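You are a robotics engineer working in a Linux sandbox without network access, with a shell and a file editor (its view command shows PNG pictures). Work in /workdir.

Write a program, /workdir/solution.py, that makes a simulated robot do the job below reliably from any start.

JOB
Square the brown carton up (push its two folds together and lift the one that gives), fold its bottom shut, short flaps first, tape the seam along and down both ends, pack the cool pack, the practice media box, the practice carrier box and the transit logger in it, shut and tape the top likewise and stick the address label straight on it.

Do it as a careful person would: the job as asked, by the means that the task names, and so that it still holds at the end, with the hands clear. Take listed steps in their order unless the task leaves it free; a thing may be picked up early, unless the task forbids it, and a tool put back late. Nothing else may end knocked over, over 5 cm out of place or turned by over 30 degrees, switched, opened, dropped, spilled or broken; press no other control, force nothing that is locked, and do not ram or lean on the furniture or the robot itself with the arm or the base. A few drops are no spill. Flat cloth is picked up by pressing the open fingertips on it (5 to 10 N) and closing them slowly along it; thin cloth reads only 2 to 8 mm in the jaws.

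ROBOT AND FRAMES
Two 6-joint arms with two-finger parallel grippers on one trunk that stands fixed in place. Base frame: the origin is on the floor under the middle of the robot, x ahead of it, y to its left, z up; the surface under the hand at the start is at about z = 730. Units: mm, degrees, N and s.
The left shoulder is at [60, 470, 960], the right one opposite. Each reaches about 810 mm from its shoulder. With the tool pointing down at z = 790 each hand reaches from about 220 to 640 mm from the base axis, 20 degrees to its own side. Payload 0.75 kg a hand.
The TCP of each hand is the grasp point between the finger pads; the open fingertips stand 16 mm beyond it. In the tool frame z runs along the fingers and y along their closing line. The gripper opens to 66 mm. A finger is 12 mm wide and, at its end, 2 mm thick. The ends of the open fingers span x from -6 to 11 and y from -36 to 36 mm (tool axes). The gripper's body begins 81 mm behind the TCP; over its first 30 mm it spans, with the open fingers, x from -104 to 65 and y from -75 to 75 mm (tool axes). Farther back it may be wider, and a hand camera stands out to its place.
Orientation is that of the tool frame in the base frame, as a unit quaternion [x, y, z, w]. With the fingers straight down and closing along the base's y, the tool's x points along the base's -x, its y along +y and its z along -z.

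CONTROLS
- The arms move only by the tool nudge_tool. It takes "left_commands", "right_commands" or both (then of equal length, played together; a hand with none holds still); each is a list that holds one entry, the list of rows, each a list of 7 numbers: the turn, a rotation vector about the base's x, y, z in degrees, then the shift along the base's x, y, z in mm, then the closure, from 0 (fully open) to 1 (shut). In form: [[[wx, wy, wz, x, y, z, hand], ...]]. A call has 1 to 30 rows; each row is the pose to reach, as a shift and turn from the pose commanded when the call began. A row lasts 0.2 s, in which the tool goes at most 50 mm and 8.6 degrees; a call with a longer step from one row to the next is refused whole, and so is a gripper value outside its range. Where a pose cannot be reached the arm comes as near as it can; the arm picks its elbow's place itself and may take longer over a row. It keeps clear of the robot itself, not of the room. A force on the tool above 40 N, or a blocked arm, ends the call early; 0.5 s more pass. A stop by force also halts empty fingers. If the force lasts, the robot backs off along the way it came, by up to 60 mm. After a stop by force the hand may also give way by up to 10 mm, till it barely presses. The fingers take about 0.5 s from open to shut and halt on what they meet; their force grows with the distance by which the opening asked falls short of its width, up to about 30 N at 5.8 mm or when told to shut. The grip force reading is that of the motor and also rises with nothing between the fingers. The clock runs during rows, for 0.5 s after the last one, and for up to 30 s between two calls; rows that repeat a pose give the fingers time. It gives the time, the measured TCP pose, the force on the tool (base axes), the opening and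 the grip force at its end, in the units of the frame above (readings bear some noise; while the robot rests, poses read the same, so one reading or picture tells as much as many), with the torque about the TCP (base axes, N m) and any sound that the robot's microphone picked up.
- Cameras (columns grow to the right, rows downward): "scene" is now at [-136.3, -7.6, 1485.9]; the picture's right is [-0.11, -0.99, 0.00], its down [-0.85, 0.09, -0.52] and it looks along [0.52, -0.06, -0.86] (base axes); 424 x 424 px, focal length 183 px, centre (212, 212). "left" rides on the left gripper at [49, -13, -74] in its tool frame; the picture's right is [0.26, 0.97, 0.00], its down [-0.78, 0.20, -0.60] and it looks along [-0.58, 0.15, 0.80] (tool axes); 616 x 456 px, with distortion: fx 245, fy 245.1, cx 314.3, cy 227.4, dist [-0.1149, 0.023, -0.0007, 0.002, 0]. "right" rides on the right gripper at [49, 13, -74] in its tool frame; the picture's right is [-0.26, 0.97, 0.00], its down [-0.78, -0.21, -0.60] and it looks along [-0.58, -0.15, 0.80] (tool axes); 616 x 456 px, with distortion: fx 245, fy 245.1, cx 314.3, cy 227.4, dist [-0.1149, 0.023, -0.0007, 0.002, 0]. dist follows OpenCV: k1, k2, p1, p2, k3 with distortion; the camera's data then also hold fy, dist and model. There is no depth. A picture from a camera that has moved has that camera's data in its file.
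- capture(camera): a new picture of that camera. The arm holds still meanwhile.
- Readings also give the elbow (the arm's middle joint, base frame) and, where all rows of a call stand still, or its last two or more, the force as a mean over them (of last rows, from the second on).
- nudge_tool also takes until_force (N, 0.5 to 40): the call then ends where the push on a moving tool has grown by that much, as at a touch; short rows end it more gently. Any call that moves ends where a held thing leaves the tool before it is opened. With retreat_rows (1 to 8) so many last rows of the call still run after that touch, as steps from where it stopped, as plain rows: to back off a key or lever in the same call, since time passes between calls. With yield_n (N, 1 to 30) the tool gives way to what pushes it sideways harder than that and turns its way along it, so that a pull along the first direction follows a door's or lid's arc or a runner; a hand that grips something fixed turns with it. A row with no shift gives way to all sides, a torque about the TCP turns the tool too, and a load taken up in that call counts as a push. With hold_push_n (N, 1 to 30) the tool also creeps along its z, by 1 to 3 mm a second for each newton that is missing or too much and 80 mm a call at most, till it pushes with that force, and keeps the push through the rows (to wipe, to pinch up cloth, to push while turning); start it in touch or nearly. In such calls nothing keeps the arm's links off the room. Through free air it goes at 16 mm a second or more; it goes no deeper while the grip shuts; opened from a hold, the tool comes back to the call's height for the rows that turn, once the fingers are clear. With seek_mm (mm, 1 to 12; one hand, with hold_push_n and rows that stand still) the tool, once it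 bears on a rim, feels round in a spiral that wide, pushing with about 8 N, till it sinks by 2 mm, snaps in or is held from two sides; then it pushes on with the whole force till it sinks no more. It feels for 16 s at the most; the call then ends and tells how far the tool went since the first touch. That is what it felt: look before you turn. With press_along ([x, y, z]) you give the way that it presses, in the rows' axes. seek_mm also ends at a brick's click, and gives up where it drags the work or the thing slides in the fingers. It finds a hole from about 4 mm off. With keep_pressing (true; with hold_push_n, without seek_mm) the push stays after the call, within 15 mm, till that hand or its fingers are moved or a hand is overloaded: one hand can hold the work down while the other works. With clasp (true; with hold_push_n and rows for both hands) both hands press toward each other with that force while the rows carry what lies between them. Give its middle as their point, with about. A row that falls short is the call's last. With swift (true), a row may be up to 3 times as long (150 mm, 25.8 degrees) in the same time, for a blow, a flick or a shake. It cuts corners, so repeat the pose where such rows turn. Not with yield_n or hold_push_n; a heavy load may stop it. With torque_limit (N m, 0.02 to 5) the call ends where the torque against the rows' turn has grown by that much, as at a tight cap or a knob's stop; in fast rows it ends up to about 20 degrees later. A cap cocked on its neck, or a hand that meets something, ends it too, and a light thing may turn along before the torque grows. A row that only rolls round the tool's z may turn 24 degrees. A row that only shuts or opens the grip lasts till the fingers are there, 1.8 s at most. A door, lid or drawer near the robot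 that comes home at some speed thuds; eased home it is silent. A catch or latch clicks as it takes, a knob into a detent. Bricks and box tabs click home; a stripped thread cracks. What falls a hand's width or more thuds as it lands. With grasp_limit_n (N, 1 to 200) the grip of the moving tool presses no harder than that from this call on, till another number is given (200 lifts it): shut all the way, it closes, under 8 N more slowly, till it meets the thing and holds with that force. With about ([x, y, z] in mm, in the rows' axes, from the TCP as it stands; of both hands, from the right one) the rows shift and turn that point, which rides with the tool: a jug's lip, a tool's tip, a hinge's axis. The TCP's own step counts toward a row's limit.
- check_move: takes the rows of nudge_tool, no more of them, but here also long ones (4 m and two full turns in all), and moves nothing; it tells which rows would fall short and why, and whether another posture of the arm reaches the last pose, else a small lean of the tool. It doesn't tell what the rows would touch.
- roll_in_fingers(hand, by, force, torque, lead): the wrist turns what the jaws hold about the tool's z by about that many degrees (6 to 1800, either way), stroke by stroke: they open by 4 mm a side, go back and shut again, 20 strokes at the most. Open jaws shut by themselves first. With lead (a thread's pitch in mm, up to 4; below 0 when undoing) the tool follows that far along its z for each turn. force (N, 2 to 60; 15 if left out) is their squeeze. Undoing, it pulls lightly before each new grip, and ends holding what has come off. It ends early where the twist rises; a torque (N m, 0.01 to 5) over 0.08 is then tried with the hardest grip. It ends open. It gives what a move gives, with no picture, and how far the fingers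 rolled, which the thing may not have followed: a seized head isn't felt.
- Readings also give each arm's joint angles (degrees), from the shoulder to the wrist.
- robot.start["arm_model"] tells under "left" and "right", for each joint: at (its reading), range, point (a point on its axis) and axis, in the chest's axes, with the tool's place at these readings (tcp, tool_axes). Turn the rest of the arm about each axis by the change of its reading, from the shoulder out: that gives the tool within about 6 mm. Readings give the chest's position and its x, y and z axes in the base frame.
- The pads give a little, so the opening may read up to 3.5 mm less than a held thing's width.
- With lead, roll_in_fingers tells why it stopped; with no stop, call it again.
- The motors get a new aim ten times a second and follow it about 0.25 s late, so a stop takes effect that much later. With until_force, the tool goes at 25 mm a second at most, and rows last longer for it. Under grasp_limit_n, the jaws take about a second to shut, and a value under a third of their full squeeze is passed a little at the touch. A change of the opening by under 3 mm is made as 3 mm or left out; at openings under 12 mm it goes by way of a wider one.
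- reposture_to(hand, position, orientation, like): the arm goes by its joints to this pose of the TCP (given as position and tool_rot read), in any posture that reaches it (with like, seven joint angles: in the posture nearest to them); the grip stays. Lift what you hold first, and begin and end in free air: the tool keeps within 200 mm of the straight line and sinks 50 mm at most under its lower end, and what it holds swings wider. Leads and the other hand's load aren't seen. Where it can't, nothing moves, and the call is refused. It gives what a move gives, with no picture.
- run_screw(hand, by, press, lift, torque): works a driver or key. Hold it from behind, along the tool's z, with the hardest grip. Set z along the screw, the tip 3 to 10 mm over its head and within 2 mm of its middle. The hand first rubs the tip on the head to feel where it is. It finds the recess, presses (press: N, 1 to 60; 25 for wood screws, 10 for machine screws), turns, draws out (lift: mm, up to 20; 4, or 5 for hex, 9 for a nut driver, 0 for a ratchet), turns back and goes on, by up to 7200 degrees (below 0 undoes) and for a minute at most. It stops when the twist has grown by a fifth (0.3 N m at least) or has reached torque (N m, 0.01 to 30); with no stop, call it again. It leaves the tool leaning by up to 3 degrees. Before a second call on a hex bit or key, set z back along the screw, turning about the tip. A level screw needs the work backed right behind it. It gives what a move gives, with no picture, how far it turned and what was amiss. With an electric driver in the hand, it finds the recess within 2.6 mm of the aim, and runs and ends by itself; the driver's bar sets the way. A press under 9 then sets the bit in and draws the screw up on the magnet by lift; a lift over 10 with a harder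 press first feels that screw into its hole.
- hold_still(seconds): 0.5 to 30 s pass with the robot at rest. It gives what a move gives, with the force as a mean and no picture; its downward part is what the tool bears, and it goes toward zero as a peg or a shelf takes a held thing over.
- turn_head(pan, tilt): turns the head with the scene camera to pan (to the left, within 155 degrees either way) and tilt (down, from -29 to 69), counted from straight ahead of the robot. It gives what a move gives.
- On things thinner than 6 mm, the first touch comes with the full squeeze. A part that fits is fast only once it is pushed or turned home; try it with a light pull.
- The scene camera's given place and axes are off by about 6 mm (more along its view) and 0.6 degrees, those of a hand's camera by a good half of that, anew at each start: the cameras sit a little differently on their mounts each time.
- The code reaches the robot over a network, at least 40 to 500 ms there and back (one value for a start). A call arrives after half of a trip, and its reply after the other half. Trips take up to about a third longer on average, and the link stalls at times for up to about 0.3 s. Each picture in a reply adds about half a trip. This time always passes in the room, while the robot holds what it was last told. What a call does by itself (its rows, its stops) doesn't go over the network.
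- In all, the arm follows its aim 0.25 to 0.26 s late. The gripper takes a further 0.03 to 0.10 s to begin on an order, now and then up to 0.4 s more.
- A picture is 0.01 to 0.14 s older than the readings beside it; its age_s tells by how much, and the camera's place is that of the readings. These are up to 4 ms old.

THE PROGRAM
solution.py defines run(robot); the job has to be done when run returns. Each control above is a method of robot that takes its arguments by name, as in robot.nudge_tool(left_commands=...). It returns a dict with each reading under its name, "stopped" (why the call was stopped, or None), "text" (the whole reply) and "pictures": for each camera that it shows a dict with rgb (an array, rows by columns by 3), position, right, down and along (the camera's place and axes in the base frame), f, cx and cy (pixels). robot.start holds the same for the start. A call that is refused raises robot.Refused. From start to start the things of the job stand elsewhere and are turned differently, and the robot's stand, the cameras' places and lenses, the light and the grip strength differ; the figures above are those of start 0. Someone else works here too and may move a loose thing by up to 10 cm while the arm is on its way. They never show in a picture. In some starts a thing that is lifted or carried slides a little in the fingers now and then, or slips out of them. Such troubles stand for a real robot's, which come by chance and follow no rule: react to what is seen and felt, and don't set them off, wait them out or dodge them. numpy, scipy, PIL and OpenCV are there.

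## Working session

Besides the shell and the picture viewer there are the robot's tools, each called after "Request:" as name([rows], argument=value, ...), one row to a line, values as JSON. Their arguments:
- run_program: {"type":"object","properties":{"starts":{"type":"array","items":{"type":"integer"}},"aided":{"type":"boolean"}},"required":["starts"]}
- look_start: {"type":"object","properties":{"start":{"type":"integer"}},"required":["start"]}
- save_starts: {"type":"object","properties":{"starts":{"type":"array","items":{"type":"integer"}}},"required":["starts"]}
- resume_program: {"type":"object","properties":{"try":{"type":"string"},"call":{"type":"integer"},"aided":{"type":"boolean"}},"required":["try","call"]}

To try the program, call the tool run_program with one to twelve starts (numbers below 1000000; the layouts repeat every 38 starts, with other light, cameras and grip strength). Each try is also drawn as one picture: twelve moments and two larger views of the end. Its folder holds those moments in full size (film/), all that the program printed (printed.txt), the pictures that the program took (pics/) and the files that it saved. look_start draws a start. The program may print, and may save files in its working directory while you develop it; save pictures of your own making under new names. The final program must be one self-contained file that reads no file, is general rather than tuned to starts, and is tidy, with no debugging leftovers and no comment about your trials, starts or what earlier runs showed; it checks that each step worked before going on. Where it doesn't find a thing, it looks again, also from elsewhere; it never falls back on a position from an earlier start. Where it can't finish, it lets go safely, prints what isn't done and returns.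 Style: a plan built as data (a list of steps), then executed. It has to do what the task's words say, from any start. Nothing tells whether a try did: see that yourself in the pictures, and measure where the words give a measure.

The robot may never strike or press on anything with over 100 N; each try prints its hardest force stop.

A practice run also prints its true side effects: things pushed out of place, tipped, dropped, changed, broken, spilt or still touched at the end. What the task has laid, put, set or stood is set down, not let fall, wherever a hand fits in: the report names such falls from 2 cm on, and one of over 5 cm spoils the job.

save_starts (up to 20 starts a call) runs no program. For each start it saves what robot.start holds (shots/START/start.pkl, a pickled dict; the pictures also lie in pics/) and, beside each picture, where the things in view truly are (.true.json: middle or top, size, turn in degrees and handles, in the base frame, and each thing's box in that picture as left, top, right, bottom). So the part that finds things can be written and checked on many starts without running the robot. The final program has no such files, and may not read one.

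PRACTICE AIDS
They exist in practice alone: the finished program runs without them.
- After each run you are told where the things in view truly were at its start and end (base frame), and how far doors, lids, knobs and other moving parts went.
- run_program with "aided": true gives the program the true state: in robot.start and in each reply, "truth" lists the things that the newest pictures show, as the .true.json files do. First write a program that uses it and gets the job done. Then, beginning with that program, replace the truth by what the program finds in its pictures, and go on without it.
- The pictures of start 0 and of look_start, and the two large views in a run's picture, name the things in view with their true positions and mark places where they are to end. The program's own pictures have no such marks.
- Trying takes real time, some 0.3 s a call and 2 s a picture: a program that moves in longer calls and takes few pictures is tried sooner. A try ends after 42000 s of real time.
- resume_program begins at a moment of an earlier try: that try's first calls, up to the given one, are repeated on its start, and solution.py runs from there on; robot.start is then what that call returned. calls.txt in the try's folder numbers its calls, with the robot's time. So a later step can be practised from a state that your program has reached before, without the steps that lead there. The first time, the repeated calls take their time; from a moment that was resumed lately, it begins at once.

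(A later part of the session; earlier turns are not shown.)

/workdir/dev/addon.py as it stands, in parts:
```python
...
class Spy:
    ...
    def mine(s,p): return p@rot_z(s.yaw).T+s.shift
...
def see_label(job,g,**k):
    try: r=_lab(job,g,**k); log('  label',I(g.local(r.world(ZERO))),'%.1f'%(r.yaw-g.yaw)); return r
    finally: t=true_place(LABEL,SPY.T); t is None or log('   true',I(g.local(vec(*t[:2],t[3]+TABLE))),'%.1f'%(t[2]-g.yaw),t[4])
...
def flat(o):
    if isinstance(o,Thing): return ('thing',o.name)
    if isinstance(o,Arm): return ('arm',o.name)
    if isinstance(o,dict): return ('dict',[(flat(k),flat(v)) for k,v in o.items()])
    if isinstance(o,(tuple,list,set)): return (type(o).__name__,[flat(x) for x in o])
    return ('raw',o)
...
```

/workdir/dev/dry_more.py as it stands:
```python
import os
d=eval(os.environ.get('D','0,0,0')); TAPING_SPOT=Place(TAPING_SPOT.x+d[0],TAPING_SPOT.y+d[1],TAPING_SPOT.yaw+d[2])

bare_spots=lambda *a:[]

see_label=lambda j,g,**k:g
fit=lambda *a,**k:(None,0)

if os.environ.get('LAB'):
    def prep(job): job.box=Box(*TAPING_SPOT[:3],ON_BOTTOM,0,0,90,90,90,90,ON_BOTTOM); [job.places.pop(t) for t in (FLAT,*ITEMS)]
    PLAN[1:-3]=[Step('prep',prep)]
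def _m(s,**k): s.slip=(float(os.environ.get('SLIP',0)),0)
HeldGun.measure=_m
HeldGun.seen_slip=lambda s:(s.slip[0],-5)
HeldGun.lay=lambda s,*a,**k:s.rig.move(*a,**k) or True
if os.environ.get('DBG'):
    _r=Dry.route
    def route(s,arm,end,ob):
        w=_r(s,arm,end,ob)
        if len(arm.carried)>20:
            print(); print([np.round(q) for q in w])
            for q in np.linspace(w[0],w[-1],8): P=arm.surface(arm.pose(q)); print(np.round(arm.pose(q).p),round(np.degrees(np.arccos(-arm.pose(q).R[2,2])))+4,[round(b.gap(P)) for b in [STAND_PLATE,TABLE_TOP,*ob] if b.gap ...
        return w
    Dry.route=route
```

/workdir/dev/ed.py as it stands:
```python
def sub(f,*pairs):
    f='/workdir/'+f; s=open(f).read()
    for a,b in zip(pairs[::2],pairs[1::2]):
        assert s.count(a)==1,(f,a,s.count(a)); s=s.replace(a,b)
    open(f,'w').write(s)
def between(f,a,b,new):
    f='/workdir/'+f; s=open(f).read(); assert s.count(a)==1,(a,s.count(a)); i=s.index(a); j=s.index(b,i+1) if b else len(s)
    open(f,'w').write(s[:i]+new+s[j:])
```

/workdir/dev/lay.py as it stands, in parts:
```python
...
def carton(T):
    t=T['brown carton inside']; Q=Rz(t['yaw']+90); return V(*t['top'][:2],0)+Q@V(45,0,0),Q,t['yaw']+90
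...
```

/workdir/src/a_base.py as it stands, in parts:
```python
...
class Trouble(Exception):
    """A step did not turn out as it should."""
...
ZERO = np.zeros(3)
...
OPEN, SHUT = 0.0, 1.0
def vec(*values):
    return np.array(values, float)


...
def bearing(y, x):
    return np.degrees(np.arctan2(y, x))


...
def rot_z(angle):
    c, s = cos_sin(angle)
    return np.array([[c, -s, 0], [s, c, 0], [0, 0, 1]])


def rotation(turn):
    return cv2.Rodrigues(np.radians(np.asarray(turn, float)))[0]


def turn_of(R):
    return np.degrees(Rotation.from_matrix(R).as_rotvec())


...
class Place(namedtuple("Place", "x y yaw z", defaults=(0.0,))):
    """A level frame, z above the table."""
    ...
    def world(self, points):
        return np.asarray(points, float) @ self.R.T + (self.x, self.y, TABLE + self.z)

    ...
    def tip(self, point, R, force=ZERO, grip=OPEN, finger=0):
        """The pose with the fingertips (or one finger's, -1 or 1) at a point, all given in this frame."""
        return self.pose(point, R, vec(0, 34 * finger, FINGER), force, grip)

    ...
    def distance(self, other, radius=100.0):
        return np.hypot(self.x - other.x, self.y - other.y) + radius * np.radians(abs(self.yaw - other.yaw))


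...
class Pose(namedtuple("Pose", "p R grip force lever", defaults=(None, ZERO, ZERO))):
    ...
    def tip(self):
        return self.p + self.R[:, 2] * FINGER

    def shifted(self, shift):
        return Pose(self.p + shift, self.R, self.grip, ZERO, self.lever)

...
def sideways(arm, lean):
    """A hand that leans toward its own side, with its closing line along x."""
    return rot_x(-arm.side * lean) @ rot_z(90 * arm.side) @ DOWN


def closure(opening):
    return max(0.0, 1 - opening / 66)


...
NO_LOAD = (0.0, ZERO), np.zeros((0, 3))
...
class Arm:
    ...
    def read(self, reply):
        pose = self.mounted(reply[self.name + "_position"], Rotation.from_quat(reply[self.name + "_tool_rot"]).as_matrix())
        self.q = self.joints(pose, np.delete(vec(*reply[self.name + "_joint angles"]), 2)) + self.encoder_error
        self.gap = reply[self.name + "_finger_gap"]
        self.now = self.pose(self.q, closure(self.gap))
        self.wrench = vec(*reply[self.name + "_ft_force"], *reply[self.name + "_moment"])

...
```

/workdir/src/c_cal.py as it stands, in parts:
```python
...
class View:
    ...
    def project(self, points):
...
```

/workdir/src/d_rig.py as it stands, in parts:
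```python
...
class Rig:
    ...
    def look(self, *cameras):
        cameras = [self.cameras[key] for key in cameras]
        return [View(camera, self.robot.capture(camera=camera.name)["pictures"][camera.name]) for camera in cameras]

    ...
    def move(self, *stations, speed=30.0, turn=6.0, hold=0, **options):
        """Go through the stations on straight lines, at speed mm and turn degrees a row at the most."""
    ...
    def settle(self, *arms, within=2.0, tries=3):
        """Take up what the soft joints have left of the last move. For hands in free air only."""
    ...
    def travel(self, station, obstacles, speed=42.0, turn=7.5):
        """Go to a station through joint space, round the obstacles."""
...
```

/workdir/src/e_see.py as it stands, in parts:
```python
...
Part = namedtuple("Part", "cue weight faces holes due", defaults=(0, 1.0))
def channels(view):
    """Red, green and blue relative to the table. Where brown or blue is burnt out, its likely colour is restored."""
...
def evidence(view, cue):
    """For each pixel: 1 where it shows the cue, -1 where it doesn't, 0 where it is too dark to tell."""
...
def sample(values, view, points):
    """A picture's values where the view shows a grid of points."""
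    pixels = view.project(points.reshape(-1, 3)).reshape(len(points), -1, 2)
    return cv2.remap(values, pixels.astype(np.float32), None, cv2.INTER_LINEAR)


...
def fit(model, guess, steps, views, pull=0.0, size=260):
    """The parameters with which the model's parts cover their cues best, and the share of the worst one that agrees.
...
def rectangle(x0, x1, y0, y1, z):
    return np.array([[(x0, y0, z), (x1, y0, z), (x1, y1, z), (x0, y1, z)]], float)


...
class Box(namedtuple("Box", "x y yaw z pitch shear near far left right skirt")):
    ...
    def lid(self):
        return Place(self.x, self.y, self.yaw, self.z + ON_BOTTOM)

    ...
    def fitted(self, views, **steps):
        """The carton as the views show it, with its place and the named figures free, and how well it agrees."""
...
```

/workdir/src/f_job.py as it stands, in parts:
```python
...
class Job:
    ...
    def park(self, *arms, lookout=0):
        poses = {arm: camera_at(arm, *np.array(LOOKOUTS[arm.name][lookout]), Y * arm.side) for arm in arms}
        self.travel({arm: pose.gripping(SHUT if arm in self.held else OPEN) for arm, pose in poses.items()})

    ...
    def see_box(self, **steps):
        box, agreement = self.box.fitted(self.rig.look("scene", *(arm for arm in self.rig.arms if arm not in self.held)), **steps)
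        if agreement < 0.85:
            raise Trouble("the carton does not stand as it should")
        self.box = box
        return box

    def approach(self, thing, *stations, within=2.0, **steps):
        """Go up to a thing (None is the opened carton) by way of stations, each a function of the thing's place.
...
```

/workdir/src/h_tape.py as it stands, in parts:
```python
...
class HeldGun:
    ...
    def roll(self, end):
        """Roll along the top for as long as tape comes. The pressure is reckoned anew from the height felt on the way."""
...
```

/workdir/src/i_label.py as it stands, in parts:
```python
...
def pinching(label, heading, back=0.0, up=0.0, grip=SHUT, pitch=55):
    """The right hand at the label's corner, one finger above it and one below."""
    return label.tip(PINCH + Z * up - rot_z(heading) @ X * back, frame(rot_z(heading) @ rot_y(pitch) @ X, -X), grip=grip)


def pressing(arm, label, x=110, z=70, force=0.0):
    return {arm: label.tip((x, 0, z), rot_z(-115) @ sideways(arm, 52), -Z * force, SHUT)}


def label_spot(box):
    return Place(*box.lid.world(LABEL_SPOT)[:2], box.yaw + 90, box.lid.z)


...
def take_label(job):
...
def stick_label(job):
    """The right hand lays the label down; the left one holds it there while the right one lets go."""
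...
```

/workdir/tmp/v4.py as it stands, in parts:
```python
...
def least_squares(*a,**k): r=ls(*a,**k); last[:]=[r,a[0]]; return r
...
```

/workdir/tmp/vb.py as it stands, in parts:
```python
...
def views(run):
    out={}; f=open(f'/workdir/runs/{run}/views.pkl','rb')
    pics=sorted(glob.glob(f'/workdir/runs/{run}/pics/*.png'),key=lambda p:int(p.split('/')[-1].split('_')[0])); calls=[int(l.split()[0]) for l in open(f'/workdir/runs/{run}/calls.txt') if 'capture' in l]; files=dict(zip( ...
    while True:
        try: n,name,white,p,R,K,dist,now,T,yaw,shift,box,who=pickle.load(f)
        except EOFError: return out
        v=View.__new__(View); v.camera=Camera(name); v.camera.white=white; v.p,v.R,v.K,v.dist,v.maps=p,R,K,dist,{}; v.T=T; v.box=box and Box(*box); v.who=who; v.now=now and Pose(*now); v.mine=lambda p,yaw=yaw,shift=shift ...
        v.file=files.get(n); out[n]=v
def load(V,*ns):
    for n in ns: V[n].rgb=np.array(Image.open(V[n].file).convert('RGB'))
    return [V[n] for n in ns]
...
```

```bash
cd /workdir && cat > tmp/l1.py <<'E'
exec(open('/workdir/tmp/vb.py').read())
rows=[]
for run,c in (('100_start11',717),('100_start15',953)):
    V=views(run); ns=[n for n in sorted(V) if n>c][:2]; vs=load(V,*ns); print(ns,[v.who for v in vs])
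    a,b=vs; p=a.project(a.box.lid.world(ZERO)[None])[0].astype(int)
    s=cv2.resize(a.rgb[p[1]-45:p[1]+45,p[0]-55:p[0]+55],(557,456),interpolation=cv2.INTER_CUBIC)
    rows.append(np.hstack([s,b.rgb[::-1,::-1]]))
Image.fromarray(np.vstack(rows)).resize((940,730)).save('tmp/m.png')
E
python3 tmp/l1.py; sed -n 1,150p src/e_see.py
```

```text
[719, 720] [('see_label', 1784), ('see_label', 1784)]
[955, 956] [('see_label', 1784), ('see_label', 1784)]


# ---------------------------------------------------------------- finding things in pictures

TINTS = {"brown": (4, 0.085), "pale orange": (4, 0.085), "orange": (0, 0.16), "yellow": (27, 0.14), "pale green": (110, 0.04),
         "green": (110, 0.13), "blue": (-179, 0.14)}  # hue, and the saturation from which it counts
BURNT = 246
# A part's faces show its cue, but for so many last ones, the holes. Print or blur may hide all but the share that is due.
Part = namedtuple("Part", "cue weight faces holes due", defaults=(0, 1.0))


def channels(view):
    """Red, green and blue relative to the table. Where brown or blue is burnt out, its likely colour is restored."""
    rgb = cv2.GaussianBlur(view.rgb.astype(np.float32), (0, 0), 0.6)
    (r, g, b), (burnt_r, burnt_g, burnt_b) = np.moveaxis(rgb / view.camera.white, 2, 0), np.moveaxis(rgb > BURNT, 2, 0)
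    brown = burnt_r & (0.4 * g < b) & (b < 0.82 * g)
    g = np.where(brown & burnt_g, np.maximum(g, 1.5 * b), g)
    r = np.where(brown, np.maximum(r, 1.25 * g), r)
    b = np.where(burnt_b & (r < 0.7 * g), np.maximum(b, 1.45 * g), b)
    return np.float32([r, g, b])


def colours(view):
    """Hue, saturation and relative brightness of each pixel."""
    if "colours" not in view.maps:
        r, g, b = channels(view)
        u, v, level = r - b, (2 * g - r - b) / 3 ** 0.5, np.maximum(np.maximum(r, g), b)
        light = float(np.percentile(level[::4, ::4], 88) * (1 + 0.6 * (view.rgb[::4, ::4] > BURNT).mean()))
        view.maps["colours"] = bearing(v, u), np.hypot(u, v) / (r + g + b + 0.02), level / light
    return view.maps["colours"]


def evidence(view, cue):
    """For each pixel: 1 where it shows the cue, -1 where it doesn't, 0 where it is too dark to tell."""
    if cue not in view.maps:
        hue, saturation, level = colours(view)
        lit, burnt = np.clip((level - 0.38) / 0.15, 0, 1), view.rgb > BURNT
        if cue == "light":
            shown = np.clip((level - 0.65) / 0.25, -1, 1)
        elif cue == "print":
            detail = cv2.morphologyEx(level, cv2.MORPH_BLACKHAT, np.ones((7, 7)))
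            shown = np.clip(cv2.blur(detail, (7, 7)) / 0.04 - 1, np.where(burnt[..., 2], -0.1, -0.6), 1) * lit
        else:
            centre, half = TINTS[cue]
            if "orange" in cue:
                hue = np.where(burnt[..., 0], hue - np.clip(hue, 0, 30), hue)
            if "pale" in cue:
                lit = lit * ~burnt[..., 1]
            kin = np.clip((24 - abs((hue - centre + 180) % 360 - 180)) / 10, 0, 1)
            shown = np.clip((saturation * kin - half) / min(half, 0.14), -1, 1)
            shown = shown * np.where(shown > 0, np.clip((level - 0.1) / 0.1, 0, 1), lit)
        doubtful = "orange" in cue and view.camera.white.max() > BURNT
        view.maps[cue] = np.float32(shown * (0.3 if doubtful else 1))
    return view.maps[cue]


def sample(values, view, points):
    """A picture's values where the view shows a grid of points."""
    pixels = view.project(points.reshape(-1, 3)).reshape(len(points), -1, 2)
    return cv2.remap(values, pixels.astype(np.float32), None, cv2.INTER_LINEAR)


def table_colour(view):
    """The colour of white: the table's or, if that is burnt out, that of the greys in the picture."""
    pixels = view.project(skin((280, -560, TABLE), (620, 420, TABLE), 10)).round().astype(int)
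    pixels = pixels[((pixels >= 0) & (pixels < view.rgb.shape[1::-1])).all(1)]
    samples = view.rgb[pixels[:, 1], pixels[:, 0]].astype(float)
    white = np.median(samples[samples.min(1) >= np.percentile(samples.min(1), 70)], axis=0)
    if white.max() < BURNT:
        return white
    greys = view.rgb[(view.rgb.max(2) < BURNT) & (view.rgb.min(2) > 30)].astype(float)
    return 300 * np.median(greys / greys.mean(1, keepdims=True), axis=0)


def outline(faces, pieces=4):
    """The faces with more points along their sides, so that they can bend with the lens."""
    shares = np.arange(pieces)[:, None] / pieces
    return (faces[:, :, None] * (1 - shares) + np.roll(faces, -1, 1)[:, :, None] * shares).reshape(len(faces), -1, 3)


class Window:
    """The evidence for a part in the region of one view where it may be."""

    def __init__(self, view, part, slack, size):
        self.view = view
        self.signs = [1] * (len(part.faces) - part.holes) + [-1] * part.holes
        points = part.faces.reshape(-1, 3)
        distance = np.linalg.norm(points - view.p, axis=1).mean()
        pixels = view.project((points[:, None] + corners((-slack, -slack, 0), (slack, slack, slack))).reshape(-1, 3))
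        shape = view.rgb.shape[1::-1]
        self.low, high = (np.clip(edge, 0, shape).astype(int) for edge in (pixels.min(0), pixels.max(0) + 1))
        self.usable = (high - self.low).min() > 6 and (points.mean(0) - view.p) @ view.R[:, 2] > 20
        if self.usable:
            region = evidence(view, part.cue)[self.low[1]:high[1], self.low[0]:high[0]]
            extent = np.maximum((high - self.low) * size // (high - self.low).max(), 2)
            self.evidence, self.zoom = cv2.resize(region, tuple(extent.tolist())), extent / (high - self.low)
            self.weight = part.weight * min(distance / view.K[0, 0], 1.6) ** 2 / self.zoom.prod()

    def cover(self, faces):
        pixels = (self.view.project(faces.reshape(-1, 3)) + 0.5 - self.low) * self.zoom - 0.5
        mask = np.zeros(self.evidence.shape, np.float32)
        for polygon, sign in zip((np.clip(pixels, -3000, 3000) * 16).astype(np.int32).reshape(len(faces), -1, 2), self.signs):
            cv2.fillPoly(mask, [polygon], sign, shift=4)
        return mask

    def score(self, faces):
        return self.weight * cv2.sumElems(self.cover(faces) * self.evidence)[0]


def fit(model, guess, steps, views, pull=0.0, size=260):
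    """The parameters with which the model's parts cover their cues best, and the share of the worst one that agrees.

    The search starts with the given steps; pull is what a step away from the guess costs, in square mm.
    """
    guess, steps = vec(*guess), vec(*steps)
    windows = [[window for window in (Window(view, part, 15 + 3 * steps[0], size) for view in views) if window.usable]
               for part in model(*guess)]

    def score(values):
        outlines = [outline(part.faces) for part in model(*values)]
        return (sum(window.score(faces) for faces, group in zip(outlines, windows) for window in group)
                - pull * abs((values - guess) / np.maximum(steps, 1e-9)).sum())

    best, top = guess, score(guess)
    for scale in (1, 0.5, 0.25, 0.12, 0.06):
        for _ in range(8):
            before = best
            for step in np.diag(steps * scale)[steps > 0]:
                for trial in (best + step, best - step):
                    value = score(trial)
                    if value > top:
                        best, top = trial, value
                        break
            if best is before:
                break
            value = score(2 * best - before)
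            if value > top:
                best, top = 2 * best - before, value
    shares = []
    for part, group in zip(model(*best), windows):
        for sign in (1, -1)[:1 + bool(part.holes)]:
            votes = [sign * window.weight * window.evidence[window.cover(outline(part.faces)) == sign] for window in group]
            shares.append(sum(vote.clip(0).sum() for vote in votes) / (part.due * sum(abs(vote).sum() for vote in votes) + 40))
    return best, min(shares)


def in_reach(x):
    return (210 < x) & (x < 675)
```

View /workdir/tmp/m.png

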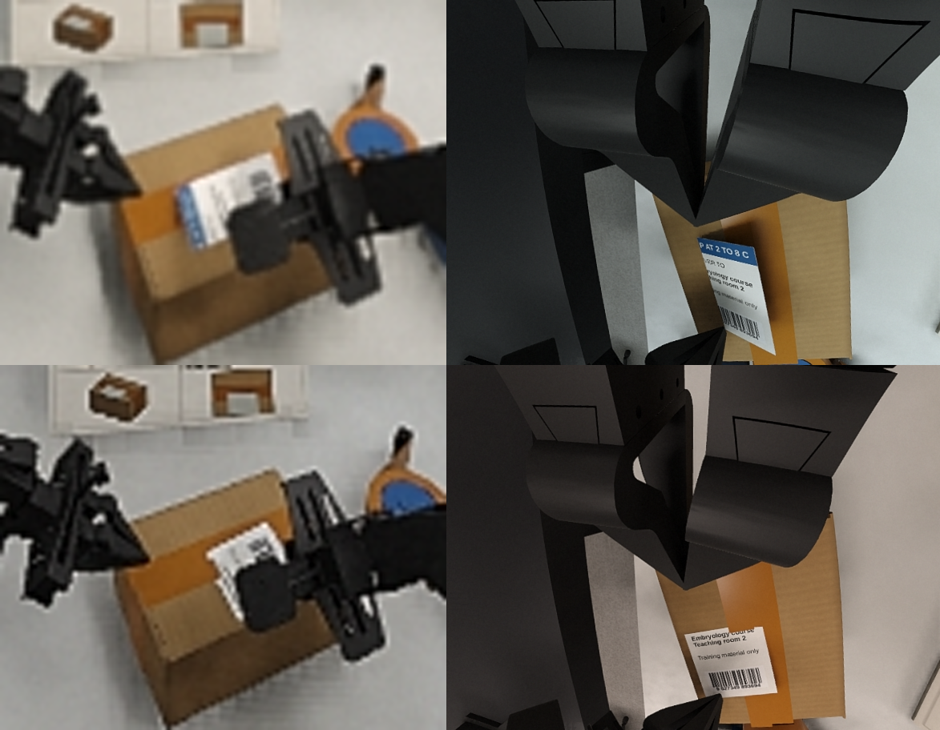

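```bash
cd /workdir && cat > tmp/l1.py <<'E'
exec(open('/workdir/tmp/vb.py').read())
rows=[]
for run,c in (('100_start11',711),('100_start15',946)):
    V=views(run); ns=[n for n in sorted(V) if n>c][:2]; vs=load(V,*ns); print(ns,[v.who for v in vs])
    a,b=vs; p=a.project(a.box.lid.world(ZERO)[None])[0].astype(int)
    s=cv2.resize(a.rgb[p[1]-55:p[1]+35,p[0]-55:p[0]+55],(557,456),interpolation=cv2.INTER_CUBIC)
    rows.append(np.hstack([s,b.rgb[::-1,::-1]]))
    print([t for t in b.T if 'label' in str(t)][:1] if isinstance(b.T,list) else {k:v for k,v in b.T.items() if 'label' in k})
Image.fromarray(np.vstack(rows)).resize((940,730)).save('tmp/m.png')
E
python3 tmp/l1.py; grep -A14 "^== 18" runs/100_start15/log.txt | cut -c1-200 | sed 's/p-9.*held/held/' | tail -11; grep -n "held" dev/addon.py | cut -c1-260
```

```text
[712, 713] [('stick_label', 1834), ('stick_label', 1834)]
{'address label': {'name': 'address label', 'centre': [402.0, -83.0, 936.0], 'size': [76.0, 114.0, 0.0], 'yaw': 24.0, 'tilt': 54, 'foot_top_z': [887.0, 984.0]}, 'label feeder': {'name': 'label feeder', 'centre': [401.0, -485.0, 767.0], 'size': [120.0, 118.0, 75.0], 'yaw': -90.0, 'tilt': 0, 'foot_top_z': [730.0, 805.0]}}
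[947, 955] [('stick_label', 1834), ('see_label', 1784)]
935 1292 s take_label:1807 l[-1 185 55]e[-1 1 -2] r[-187 -317 -27]e[-1 -1 0]g31  
936 1294 m take_label:1808 l[-1 185 55]e[-1 1 -2] r[-192 -355 -26]e[2 -1 1]g31  
937 1295 s take_label:1809 l[-1 185 55]e[-1 1 -2] r[-192 -354 -28]e[1 0 0]g31  
938 1297 m take_label:1810 l[-1 185 55]e[-1 1 -2] r[-195 -357 -22]e[-2 -3 2]g0  
939 1301 m take_label:1811 l[-1 185 55]e[-1 1 -2] r[-194 -351 97]e[0 3 -1]g0  
  box [409 -124 17 52] s3 [90 90 90 90] 0.99 T[408 -125 17 52] p-90 r-0 s-2 bt90 ft90 lt90
945 1310 t stick_label:1833 l[-26 110 70]e[-1 0 -2]g0 r[0 -6 118]e[-1 4 -3]g0  
  box [401 -98 18 52] s3 [90 90 90 90] 0.65 T[408 -125 17 52] p-90 r-0 s-2 bt90 ft90 lt90
948 1311 m stick_label:1837 l[-26 110 70]e[-1 0 -2]g0 r[1 -7 97]e[0 3 -1]g0  T[408 -125 17 52] held[403 -88 113 177 55]
951 1313 s stick_label:1838 l[-26 110 70]e[-1 0 -2]g0 r[1 -11 97]e[0 -1 -1]g0  
953 1321 m stick_label:1839 l[-26 110 70]e[-1 0 -2]g0 r[-47 -47 11]e[0 -1 3]g0  T[408 -125 17 52] held[380 -133 110 106 4]
49:        for a,h in job.held.items():
50:            t=true_place(h[0],SPY.T); extra+=' held'+I(t) if t is not None else ''
54:    if GUNS and job.held.get(rig.right,[0])[0] is GUN and job.box: extra='roller'+I(GUNS[-1].roller())+' '+extraTraceback (most recent call last):
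  File "/workdir/tmp/l1.py", line 7, in <module>
    rows.append(np.hstack([s,b.rgb[::-1,::-1]]))
                ~~~~~~~~~^^^^^^^^^^^^^^^^^^^^^^
    return _nx.concatenate(arrs, 1, dtype=dtype, casting=casting)
           ~~~~~~~~~~~~~~~^^^^^^^^^^^^^^^^^^^^^^^^^^^^^^^^^^^^^^^
ValueError: all the input array dimensions except for the concatenation axis must match exactly, but along dimension 0, the array at index 0 has size 456 and the array at index 1 has size 424
```

View /workdir/tmp/m.png

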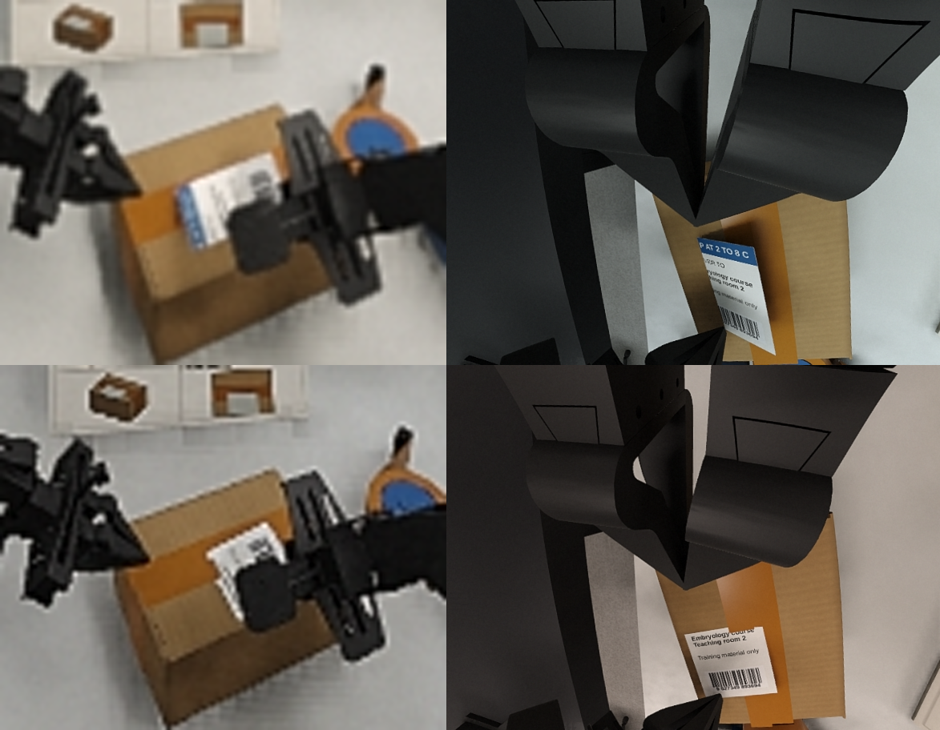

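```bash
cd /workdir && cat > tmp/l1.py <<'E'
exec(open('/workdir/tmp/vb.py').read())
V=views('100_start11'); ims=[]
ns=[n for n in sorted(V) if 705<n<725]; print([(n,V[n].camera.name,V[n].T.get('address label',{}).get('foot_top_z'),V[n].T.get('address label',{}).get('centre')) for n in ns])
for n in (707,713,724):
    b,=load(V,n)
    if b.camera.name!='scene': ims.append(b.rgb[::-1,::-1][150:,100:520])
V=views('100_start15'); print([(n,V[n].T.get('address label',{}).get('foot_top_z'),V[n].T.get('address label',{}).get('centre')) for n in (955,956)])
Image.fromarray(np.hstack(ims)).save('tmp/m.png')
E
python3 tmp/l1.py
```

```text
[(706, 'scene', [861.0, 959.0], [374.0, -466.0, 910.0]), (707, 'right', [861.0, 959.0], [374.0, -466.0, 910.0]), (708, 'scene', [861.0, 959.0], [374.0, -466.0, 910.0]), (709, 'left', [861.0, 959.0], [374.0, -466.0, 910.0]), (712, 'scene', [887.0, 984.0], [402.0, -83.0, 936.0]), (713, 'left', [887.0, 984.0], [402.0, -83.0, 936.0]), (719, 'scene', [823.0, 865.0], [373.0, -126.0, 844.0]), (720, 'left', [823.0, 865.0], [373.0, -126.0, 844.0]), (723, 'scene', [833.0, 838.0], [376.0, -130.0, 836.0]), (724, 'left', [833.0, 838.0], [376.0, -130.0, 836.0])]
[(955, [832.0, 840.0], [381.0, -128.0, 836.0]), (956, [832.0, 840.0], [381.0, -128.0, 836.0])]
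```

View /workdir/tmp/m.png

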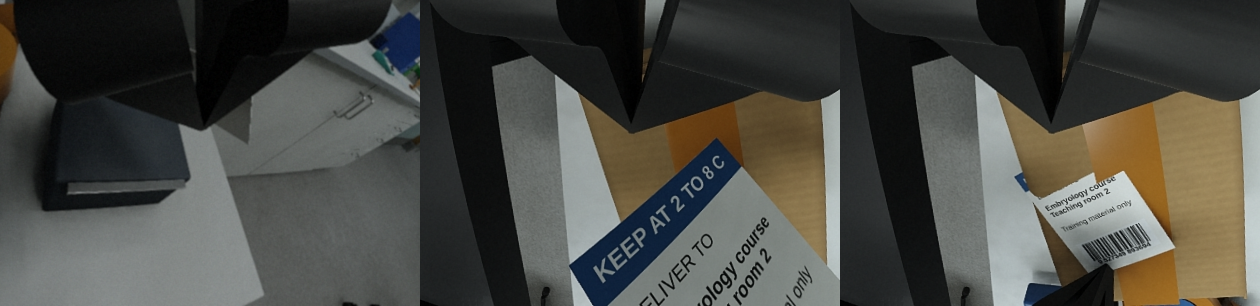

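```bash
cd /workdir && cat > tmp/l2.py <<'E'
exec(open('/workdir/tmp/vb.py').read())
V=views('100_start11'); v=V[713]; T=v.T['address label']; c=v.mine(T['centre'])
px=np.array([[150+100,265+150],[297+100,139+150],[325+100,167+150]],float); px=np.array([615,455])-px
P=np.array([[57,38,0],[57,-38,0],[40,-38,0.]])
def res(x): return np.r_[(v.project(P@rotation(x[:3]).T+c+x[3:])-px).ravel()*[1,1,1,1,.3,.3],x[3:]]
best=min((least_squares(res,np.r_[turn_of(rot_z(110)@rotation(54*vec(np.sin(f),np.cos(f),0))),0,0,0]) for f in (0,.5,1,1.5)),key=lambda r:r.cost)
R=rotation(best.x[:3]); print(best.cost,best.x,'tilt',np.degrees(np.arccos(R[2,2])))
L=rot_z(106); tip=Place(410,-121,16,105).world((4,-7,123))
print('turn in label frame',turn_of(L.T@R))
for k in ((57,38),(57,-38),(-57,-38),(-57,38),(-46,16),(0,0)): print(k,(R@vec(*k,0)+c+best.x[3:]-tip)@L)
E
python3 tmp/l2.py; grep -n "LABEL = \|def label_" -A7 src/e_see.py | head -24; grep -n "label" dev/addon.py | cut -c1-240; grep -n "^== 18" runs/100_start{11,14,15}/log.txt
```

```text
0.5616507094007406 [ -6.9  65.  118.7  -0.5  -0.2   0.5] tilt 52.9938995132617
turn in label frame [39.  36.4 22.2]
(57, 38) [ 81.2  54.4 -19. ]
(57, -38) [ 90.8  -0.2 -70.9]
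(-57, -38) [  5.8 -59.9 -23.9]
(-57, 38) [-3.8 -5.3 28. ]
(-46, 16) [  7.2 -15.3   8.5]
(0, 0) [ 43.5  -2.7 -21.5]
247:LABEL = Thing("address label",
248-              [Part("blue", 2, rectangle(41, 57, -38, 38, 76), due=0.7), Part("print", 0.5, rectangle(-48, -30, -24, 24, 76), due=0.7),
249-               Part("light", 0.5, np.vstack([rectangle(-25, 41, -38, 38, 76), rectangle(-25, 82, 38, 58, 76),
250-                                             rectangle(-25, 82, -58, -38, 76), rectangle(60, 82, -38, 38, 76)]), 3)],
251-              [((-34, -60, 0), (85, 60, 75))], (-860, -300), range(-60, 61, 10))
252-FLAT = Thing("flat carton", [Part("brown", 1, np.vstack([cuboid(-124, 124, -257, -38, 3, 11), cuboid(-122, 122, -38, 108, 2, 7)]))],
253-             [((-125, -258, 0), (125, 110, 13))], (-520, 420), range(-60, 61, 6))
254-
72:_lab=see_label
73:def see_label(job,g,**k):
74:    try: r=_lab(job,g,**k); log('  label',I(g.local(r.world(ZERO))),'%.1f'%(r.yaw-g.yaw)); return r
runs/100_start11/log.txt:519:== 18 stick the address label on call 693 clock 1100 22:44:40
runs/100_start14/log.txt:737:== 18 stick the address label on call 973 clock 1541 22:55:27
runs/100_start15/log.txt:715:== 18 stick the address label on call 930 clock 1283 22:51:07
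```

```bash
cd /workdir && cat > tmp/l3.py <<'E'
exec(open('/workdir/tmp/vb.py').read())
def model(*place):
    return [Part("brown",1,Place(*place).world(np.vstack([rectangle(-75,0,-50,50,0),rectangle(-57,0,-38,38,0)])),1)]
for run in sys.argv[1:]:
    V=views(run); ns=[n for n in sorted(V) if V[n].who[0]=='see_label' and V[n].camera.name=='scene']
    for n in ns[:4]:
        vs=load(V,n,n+1); box=vs[0].box; g=label_spot(box); T=vs[1].T.get('address label') or vs[0].T['address label']; c=vs[0].mine(T['centre'])
        b2,ag=box.fitted(vs)
        r=g
        for _ in range(2): r,a=fit(model,r,(8,8,5,0),vs,pull=4)
        print(run,n,'fit',np.array(r),'%.2f'%a,'true',c[:2],T['yaw']+90,T['tilt'],'| box',np.array(b2[:3])-box[:3],'%.2f'%ag)
E
python3 tmp/l3.py 100_start11 100_start14 100_start15; sed -n 254,310p src/e_see.py; cat src/z_plan.py
```

```text
100_start11 719 fit [ 369.9 -120.1  141.5  105. ] 0.69 true [ 378.2 -127. ] 107.0 33 | box [-2.  -6.  -0.8] 0.82
100_start11 723 fit [ 380.9 -134.1  125.2  105. ] 0.97 true [ 381.2 -131. ] 127.0 2 | box [ 0.  -7.   0.2] 0.81
100_start11 746 fit [ 400.  -137.9   81.3  105. ] 0.72 true [ 376.2 -130. ] 107.0 25 | box [-0.5 -5.  -0.2] 0.80
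100_start11 750 fit [ 379.  -130.9  112.2  105. ] 0.87 true [ 376.2 -133. ] 124.0 3 | box [ 1. -6.  0.] 0.81
100_start14 997 fit [ 384.2 -147.1  109.5  105. ] 0.93 true [ 382.6 -134. ] 109.0 6 | box [-0.5  0.5  1. ] 0.84
100_start14 1020 fit [ 383.4 -143.6  110.5  105. ] 0.93 true [ 381.7 -132. ] 111.0 6 | box [ 1.  -5.   0.5] 0.83
100_start14 1042 fit [ 378.4 -120.8  105.7  105. ] 0.54 true [ 382.6 -135. ] 111.0 6 | box [ 0.5 -4.   0. ] 0.84
100_start15 955 fit [ 382.1 -137.   108.7  105. ] 0.95 true [ 380.2 -133.2] 110.0 4 | box [ 0.  -4.5  0. ] 0.82
100_start15 978 fit [ 381.5 -138.1  111.7  105. ] 0.95 true [ 380.2 -133.2] 109.0 3 | box [0. 0. 0.] 0.82
100_start15 1001 fit [ 382.6 -133.1  107.9  105. ] 0.96 true [ 380.2 -131.2] 109.0 3 | box [ 2.  -7.   0.5] 0.82

HALF_WIDTH, HALF_LENGTH, HALF_HEIGHT, FLAP = 78.5, 113.5, 50.75, 74.0
FLAPS = "near", "far", "left", "right"
ON_FLAPS, ON_BOTTOM = 126.0, 52.5  # height of the carton's middle


class Box(namedtuple("Box", "x y yaw z pitch shear near far left right skirt")):
    """The opened carton: its middle, its turn about its own y, its upper flaps' folds, and its lower half's length."""

    @property
    def middle(self):
        return Place(*self[:4])

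    @property
    def rim(self):
        return Place(self.x, self.y, self.yaw, self.z + HALF_HEIGHT)

    @property
    def lid(self):
        return Place(self.x, self.y, self.yaw, self.z + ON_BOTTOM)

    def resting(self):
        """Lying on its side, it is the lower the more it is out of square."""
        return self._replace(z=HALF_WIDTH * cos_sin(self.shear)[0]) if self.pitch else self

    def faces(self):
        across, along = rot_z(self.shear) @ X * HALF_WIDTH, Y * HALF_LENGTH
        faces = []
        for middle, half, fold, top in ((-across, along, self.near, 51), (across, -along, self.far, 51),
                                        (along, across, self.left, 47), (-along, -across, self.right, 47)):
            c, s = cos_sin(fold)
            edge = np.array([middle - half, middle + half]) + Z * top
            faces.append([*edge, *(edge[::-1] - Z * (top + self.skirt))])
            faces.append([*edge, *(edge[::-1] + FLAP * (c * Z + s * unit(np.cross(half, Z))))])
        return np.array(faces) @ rot_y(self.pitch).T

    def block(self):
        points = self.faces().reshape(-1, 3)
        return Block(self.middle, points.min(0), points.max(0))

    def holds(self, place, margin=0.0):
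        x, y, _ = abs(self.middle.local(place.world(ZERO)))
        return x < HALF_WIDTH - margin and y < HALF_LENGTH - margin

    def fitted(self, views, **steps):
        """The carton as the views show it, with its place and the named figures free, and how well it agrees."""
        def model(*values):
            trial = Box(*values).resting()
            return [Part("brown", 1, trial.middle.world(trial.faces()))]

        box, steps = self, [{"x": 8, "y": 8, "yaw": 4, **steps}.get(field, 0) for field in self._fields]
        for _ in range(5):
            values, agreement = fit(model, box, steps, views, pull=6)
            box, before = Box(*values).resting(), box
            if box.middle.distance(before.middle) < 15:
                break
        return box, agreement


# ---------------------------------------------------------------- the plan

def stand_back(job):
    job.park(*job.rig.arms)


Step = namedtuple("Step", "name action arguments tries", defaults=((), 3))
PLAN = [
    Step("calibrate and find the things", survey),
    Step("open the flat carton", open_up, tries=5),
    Step("square it up", square_up),
    Step("stand it bottom up", stand_up),
    Step("fold the short bottom flaps", fold_short_flaps),
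    Step("fold the far bottom flap", fold_far_flap),
    Step("fold the near bottom flap", fold_near_flap),
    Step("tape the bottom", tape_seam),
    Step("turn the carton over", turn_over),
    Step("spread the top flaps", spread_flaps),
    Step("pack the cool pack", pack, (COOL_PACK, 50, 7, 0, -14)),
    Step("pack the practice media box", pack, (MEDIA_BOX, -55, 7, 25, 15)),
    Step("pack the practice carrier box", pack, (CARRIER_BOX, 50, 7 + COOL_PACK.height, 0, -14)),
    Step("pack the transit logger", pack, (LOGGER, -52, 7 + MEDIA_BOX.height, 25, 12)),
    Step("fold the short top flaps", fold_short_flaps),
    Step("fold the far top flap", fold_far_flap),
    Step("fold the near top flap", fold_near_flap),
    Step("tape the top", tape_seam),
    Step("stick the address label on", stick_label),
    Step("smooth the label down", smooth_label, tries=2),
    Step("take the hands clear", stand_back),
]


def let_go(job):
    """Put down what the hands hold and take them clear of the work."""
    rig = job.rig
    for arm, (thing, place, pose) in list(job.held.items()):
        if not len(arm.carried) or thing is not LABEL and arm.gap < 8:
            x, y, _ = ZERO if thing is LABEL else arm.now.p - pose.p
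            job.places[thing] = place._replace(x=place.x + x, y=place.y + y)
            arm.load, arm.carried = NO_LOAD
            del job.held[arm]
    grips = {arm: SHUT if arm in job.held else min(arm.goal.grip, closure(arm.gap + 12)) for arm in rig.arms}
    rig.move({arm: arm.now.gripping(grips[arm]) for arm in rig.arms}, speed=8)
    rig.move({arm: arm.goal.shifted(Z * 8 - arm.goal.R[:, 2] * 25) for arm in rig.arms}, speed=8)
    rig.move({arm: arm.goal.shifted(Z * np.clip(1000 - arm.goal.p[2], 0, 90) + Y * 25 * arm.side) for arm in rig.arms}, speed=15)
    for arm, (thing, *_) in list(job.held.items()):
        if thing is not LABEL:
            put_back(job, arm)
    job.park(*rig.arms)


def take_stock(job):
    """See what has become of the carton."""
    if job.box:
        job.box = job.box.fitted(job.rig.look("scene", *job.rig.arms), shear=4)[0]
        if not job.box.pitch and not job.held:
            inspect(job)


def succeeds(name, action, *arguments):
    try:
        action(*arguments)
    except Exception as trouble:  # whatever has gone wrong, the hands have to let go
        print(f"{name}: {trouble}")
        return False
    return True


def perform(job, step):
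    for job.attempt in range(step.tries):
        if succeeds(step.name, step.action, job, *step.arguments):
            return True
        if succeeds("letting go", let_go, job) or succeeds("letting go", let_go, job):
            succeeds("looking again", take_stock, job)
    return False


def run(robot):
    job = Job(robot)
    for index, step in enumerate(PLAN):
        if not perform(job, step):
            print("Not done:", "; ".join(step.name for step in PLAN[index:]))
            return
    print("Done.")
```

```bash
cd /workdir && cat > tmp/e1.py <<'E'
exec(open('dev/ed.py').read())
f='src/i_label.py'
between(f,'LABEL_SPOT = ','FEEDER_TOP','''LABEL_SPOT = vec(-6, 0, 0)  # on the carton's top
PINCH = vec(-46, 22, 0)  # where the fingertips hold the label
HANG = vec(24, -40, 72)  # where they are, from there, when the drooping label's lowest corner touches down
''')
between(f,'def see_label(job, guess):','def take_label','''def see_label(job):
    """How far the label's lengthwise and its crosswise lines are turned against the carton. They agree if it lies flat."""
    view, = job.rig.look(job.rig.left)
    x, y = np.meshgrid(np.arange(-68, 68, 0.5), np.arange(-85, 85, 0.5))
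    top = job.box.lid.world(np.dstack([x, y, 0 * x]))
    paper = sample(evidence(view, "brown"), view, top) < -0.5
    if paper.sum() / 4 < 1500:
        raise Trouble("the address label is not on the carton")
    slope_y, slope_x = np.gradient(cv2.GaussianBlur(sample(channels(view)[2], view, top), (0, 0), 2))
    directions, weights = bearing(slope_y, slope_x) % 180, slope_x ** 2 + slope_y ** 2
    votes = np.histogram(directions, 180, (0, 180), weights=weights)[0]
    turns = np.arange(-40, 40)
    smooth = sum(np.roll(votes, by) * (6 - abs(by)) for by in range(-5, 6))
    return [turns[smooth[turns + square].argmax()] + 0.5 for square in (0, 90)]


''')
between(f,'def stick_label(job):',None,'''def stick_label(job):
    """The right hand lays the label down; the left one holds it there while the right one lets go."""
    rig, (left, right) = job.rig, job.rig.arms

    def laying(up, back=0.0, grip=SHUT):
        return {right: pinching(aim, heading, back, up, grip, 42)}

    def hanging(share, up=9.0):
        return {right: laying(up)[right].shifted(aim.R @ (HANG * (share ** 2, share ** 2, share)))}

    if right not in job.held:
        take_label(job)
    heading = job.held[right][2]
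    for _ in range(3):
        aim = spot = label_spot(job.see_box())
        job.travel({**hanging(1, 45), **pressing(left, spot)}, speed=20, turn=4)
        if label_spot(job.box.fitted(rig.look("scene"))[0]).distance(spot) < 35:
            break
        job.park(left, right)
    rig.move(hanging(1, 22), speed=8)
    rig.settle(right)
    rig.move(*map(hanging, np.linspace(1, 0, 9)), speed=4)
    for _ in range(2):
        lengthwise, crosswise = see_label(job)
        if abs(lengthwise) < 2 + abs(lengthwise - crosswise) / 2:
            break
        aim = aim._replace(yaw=aim.yaw - lengthwise)
        rig.move(hanging(0.1), hanging(0), speed=4, turn=2)
    rig.move(pressing(left, spot, 25, 25), speed=15)
    rig.move(pressing(left, spot, 25, -2, 9), speed=5, hold=3)
    del job.held[right]
    right.load, right.carried = NO_LOAD
    rig.move(laying(14, 0, 0.75), hold=2)
    rig.move(laying(18, 45, 0.75), speed=4)
    rig.move({**laying(90, 60, 0.75), **pressing(left, spot)}, speed=12)
    job.park(right)
    see_label(job)


def smooth_label(job):
    """Press the label on all over."""
    rig, (left, right) = job.rig, job.rig.arms

    def hand(box, x, z, force=0.0):
        return {right: label_spot(box).tip((x, 4, z), rot_z(-90) @ sideways(right, 20), -Z * force, closure(44))}

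    box = job.approach(None, lambda box: {**pressing(left, label_spot(box)), **hand(box, -90, 50)})
    for x in (42, 14, -14, -42):
        rig.move(hand(box, x, 15), speed=20)
        rig.move(hand(box, x, -2, 8), speed=7, hold=2)
        rig.move(hand(box, x, 18), speed=10)
    rig.move(hand(box, -90, 50), speed=15)
    job.see_box()
    if abs(np.mean(see_label(job))) > 8:
        raise Trouble("the address label sits askew")
''')
E
python3 tmp/e1.py; sed -n 70,80p dev/addon.py | cut -c1-250; cat > tmp/l3.py <<'E'
exec(open('/workdir/tmp/vb.py').read())
import types
for run in sys.argv[1:]:
    V=views(run); ns=[n for n in sorted(V) if V[n].who[0]=='see_label' and V[n].camera.name=='left']
    for n in ns[:4]:
        v,=load(V,n); T=v.T.get('address label') or V[n-1].T['address label']
        job=types.SimpleNamespace(box=v.box,rig=types.SimpleNamespace(left=0,look=lambda *a:[v]))
        print(run,n,np.array(see_label(job)),'true %.1f'%(T['yaw']+90-v.box.yaw),T['tilt'])
    ns=[n for n in sorted(V) if V[n].who[0]=='stick_label' and V[n].camera.name=='scene']
    for n in ns[:2]:
        b,a=V[n].box.fitted(load(V,n)); print('  scene only',np.array(b[:3])-V[n].box[:3],'%.2f'%a)
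E
python3 tmp/l3.py 100_start11 100_start14 100_start15; grep -n "label" dev/dry_more.py dev/dry.py | cut -c1-200
```

```text
    log('  gun',vec(*r),I(GUN_HOLD@s.in_tool(GUN_ROLLER,r)-GUN_ROLLER+GUN_GRIP),out)
wrap(HeldGun,'seen_slip',gun_truth)
_lab=see_label
def see_label(job,g,**k):
    try: r=_lab(job,g,**k); log('  label',I(g.local(r.world(ZERO))),'%.1f'%(r.yaw-g.yaw)); return r
    finally: t=true_place(LABEL,SPY.T); t is None or log('   true',I(g.local(vec(*t[:2],t[3]+TABLE))),'%.1f'%(t[2]-g.yaw),t[4])
_bare=bare_spots
def bare_spots(*a): r=_bare(*a); log('  bare',r); return r
def keep(rig,views,*a):
    with open('views.pkl','ab') as f:
        for k,v in enumerate(views): pickle.dump((SPY.n-len(views)+1+k,v.camera.name,v.camera.white,v.p,v.R,v.K,v.dist,v.camera.arm and tuple(v.camera.arm.now),dict(SPY.T),SPY.yaw,SPY.shift,JOB.box and tuple(JOB.box),caller()),f)
100_start11 720 [  1.5 -22.5] true 90.5 33
100_start11 724 [20.5 20.5] true 110.5 2
100_start11 747 [  1.5 -15.5] true 91.0 25
100_start11 751 [17.5 18.5] true 108.0 3
  scene only [ 1.5 -2.6  0. ] 0.99
  scene only [1. 3. 1.] 0.97
100_start14 998 [4.5 5.5] true 94.8 6
100_start14 1021 [4.5 6.5] true 95.8 6
100_start14 1043 [3.5 5.5] true 95.3 6
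  scene only [ 4.5 -2.   0. ] 0.99
  scene only [2.  5.  1.5] 0.97
100_start15 956 [2.5 3.5] true 93.4 4
100_start15 979 [2.5 3.5] true 92.7 3
100_start15 1002 [2.5 3.5] true 92.7 3
  scene only [ 0.  -2.   0.5] 0.98
  scene only [0.  0.  0.8] 0.96
dev/dry_more.py:6:see_label=lambda j,g,**k:g
dev/dry.py:10:    out={i:P(i.name) for i in ITEMS}; out[GUN]=Place(*g['handles'][0][:2],g['yaw']); out[LABEL]=P('address label',90)
```

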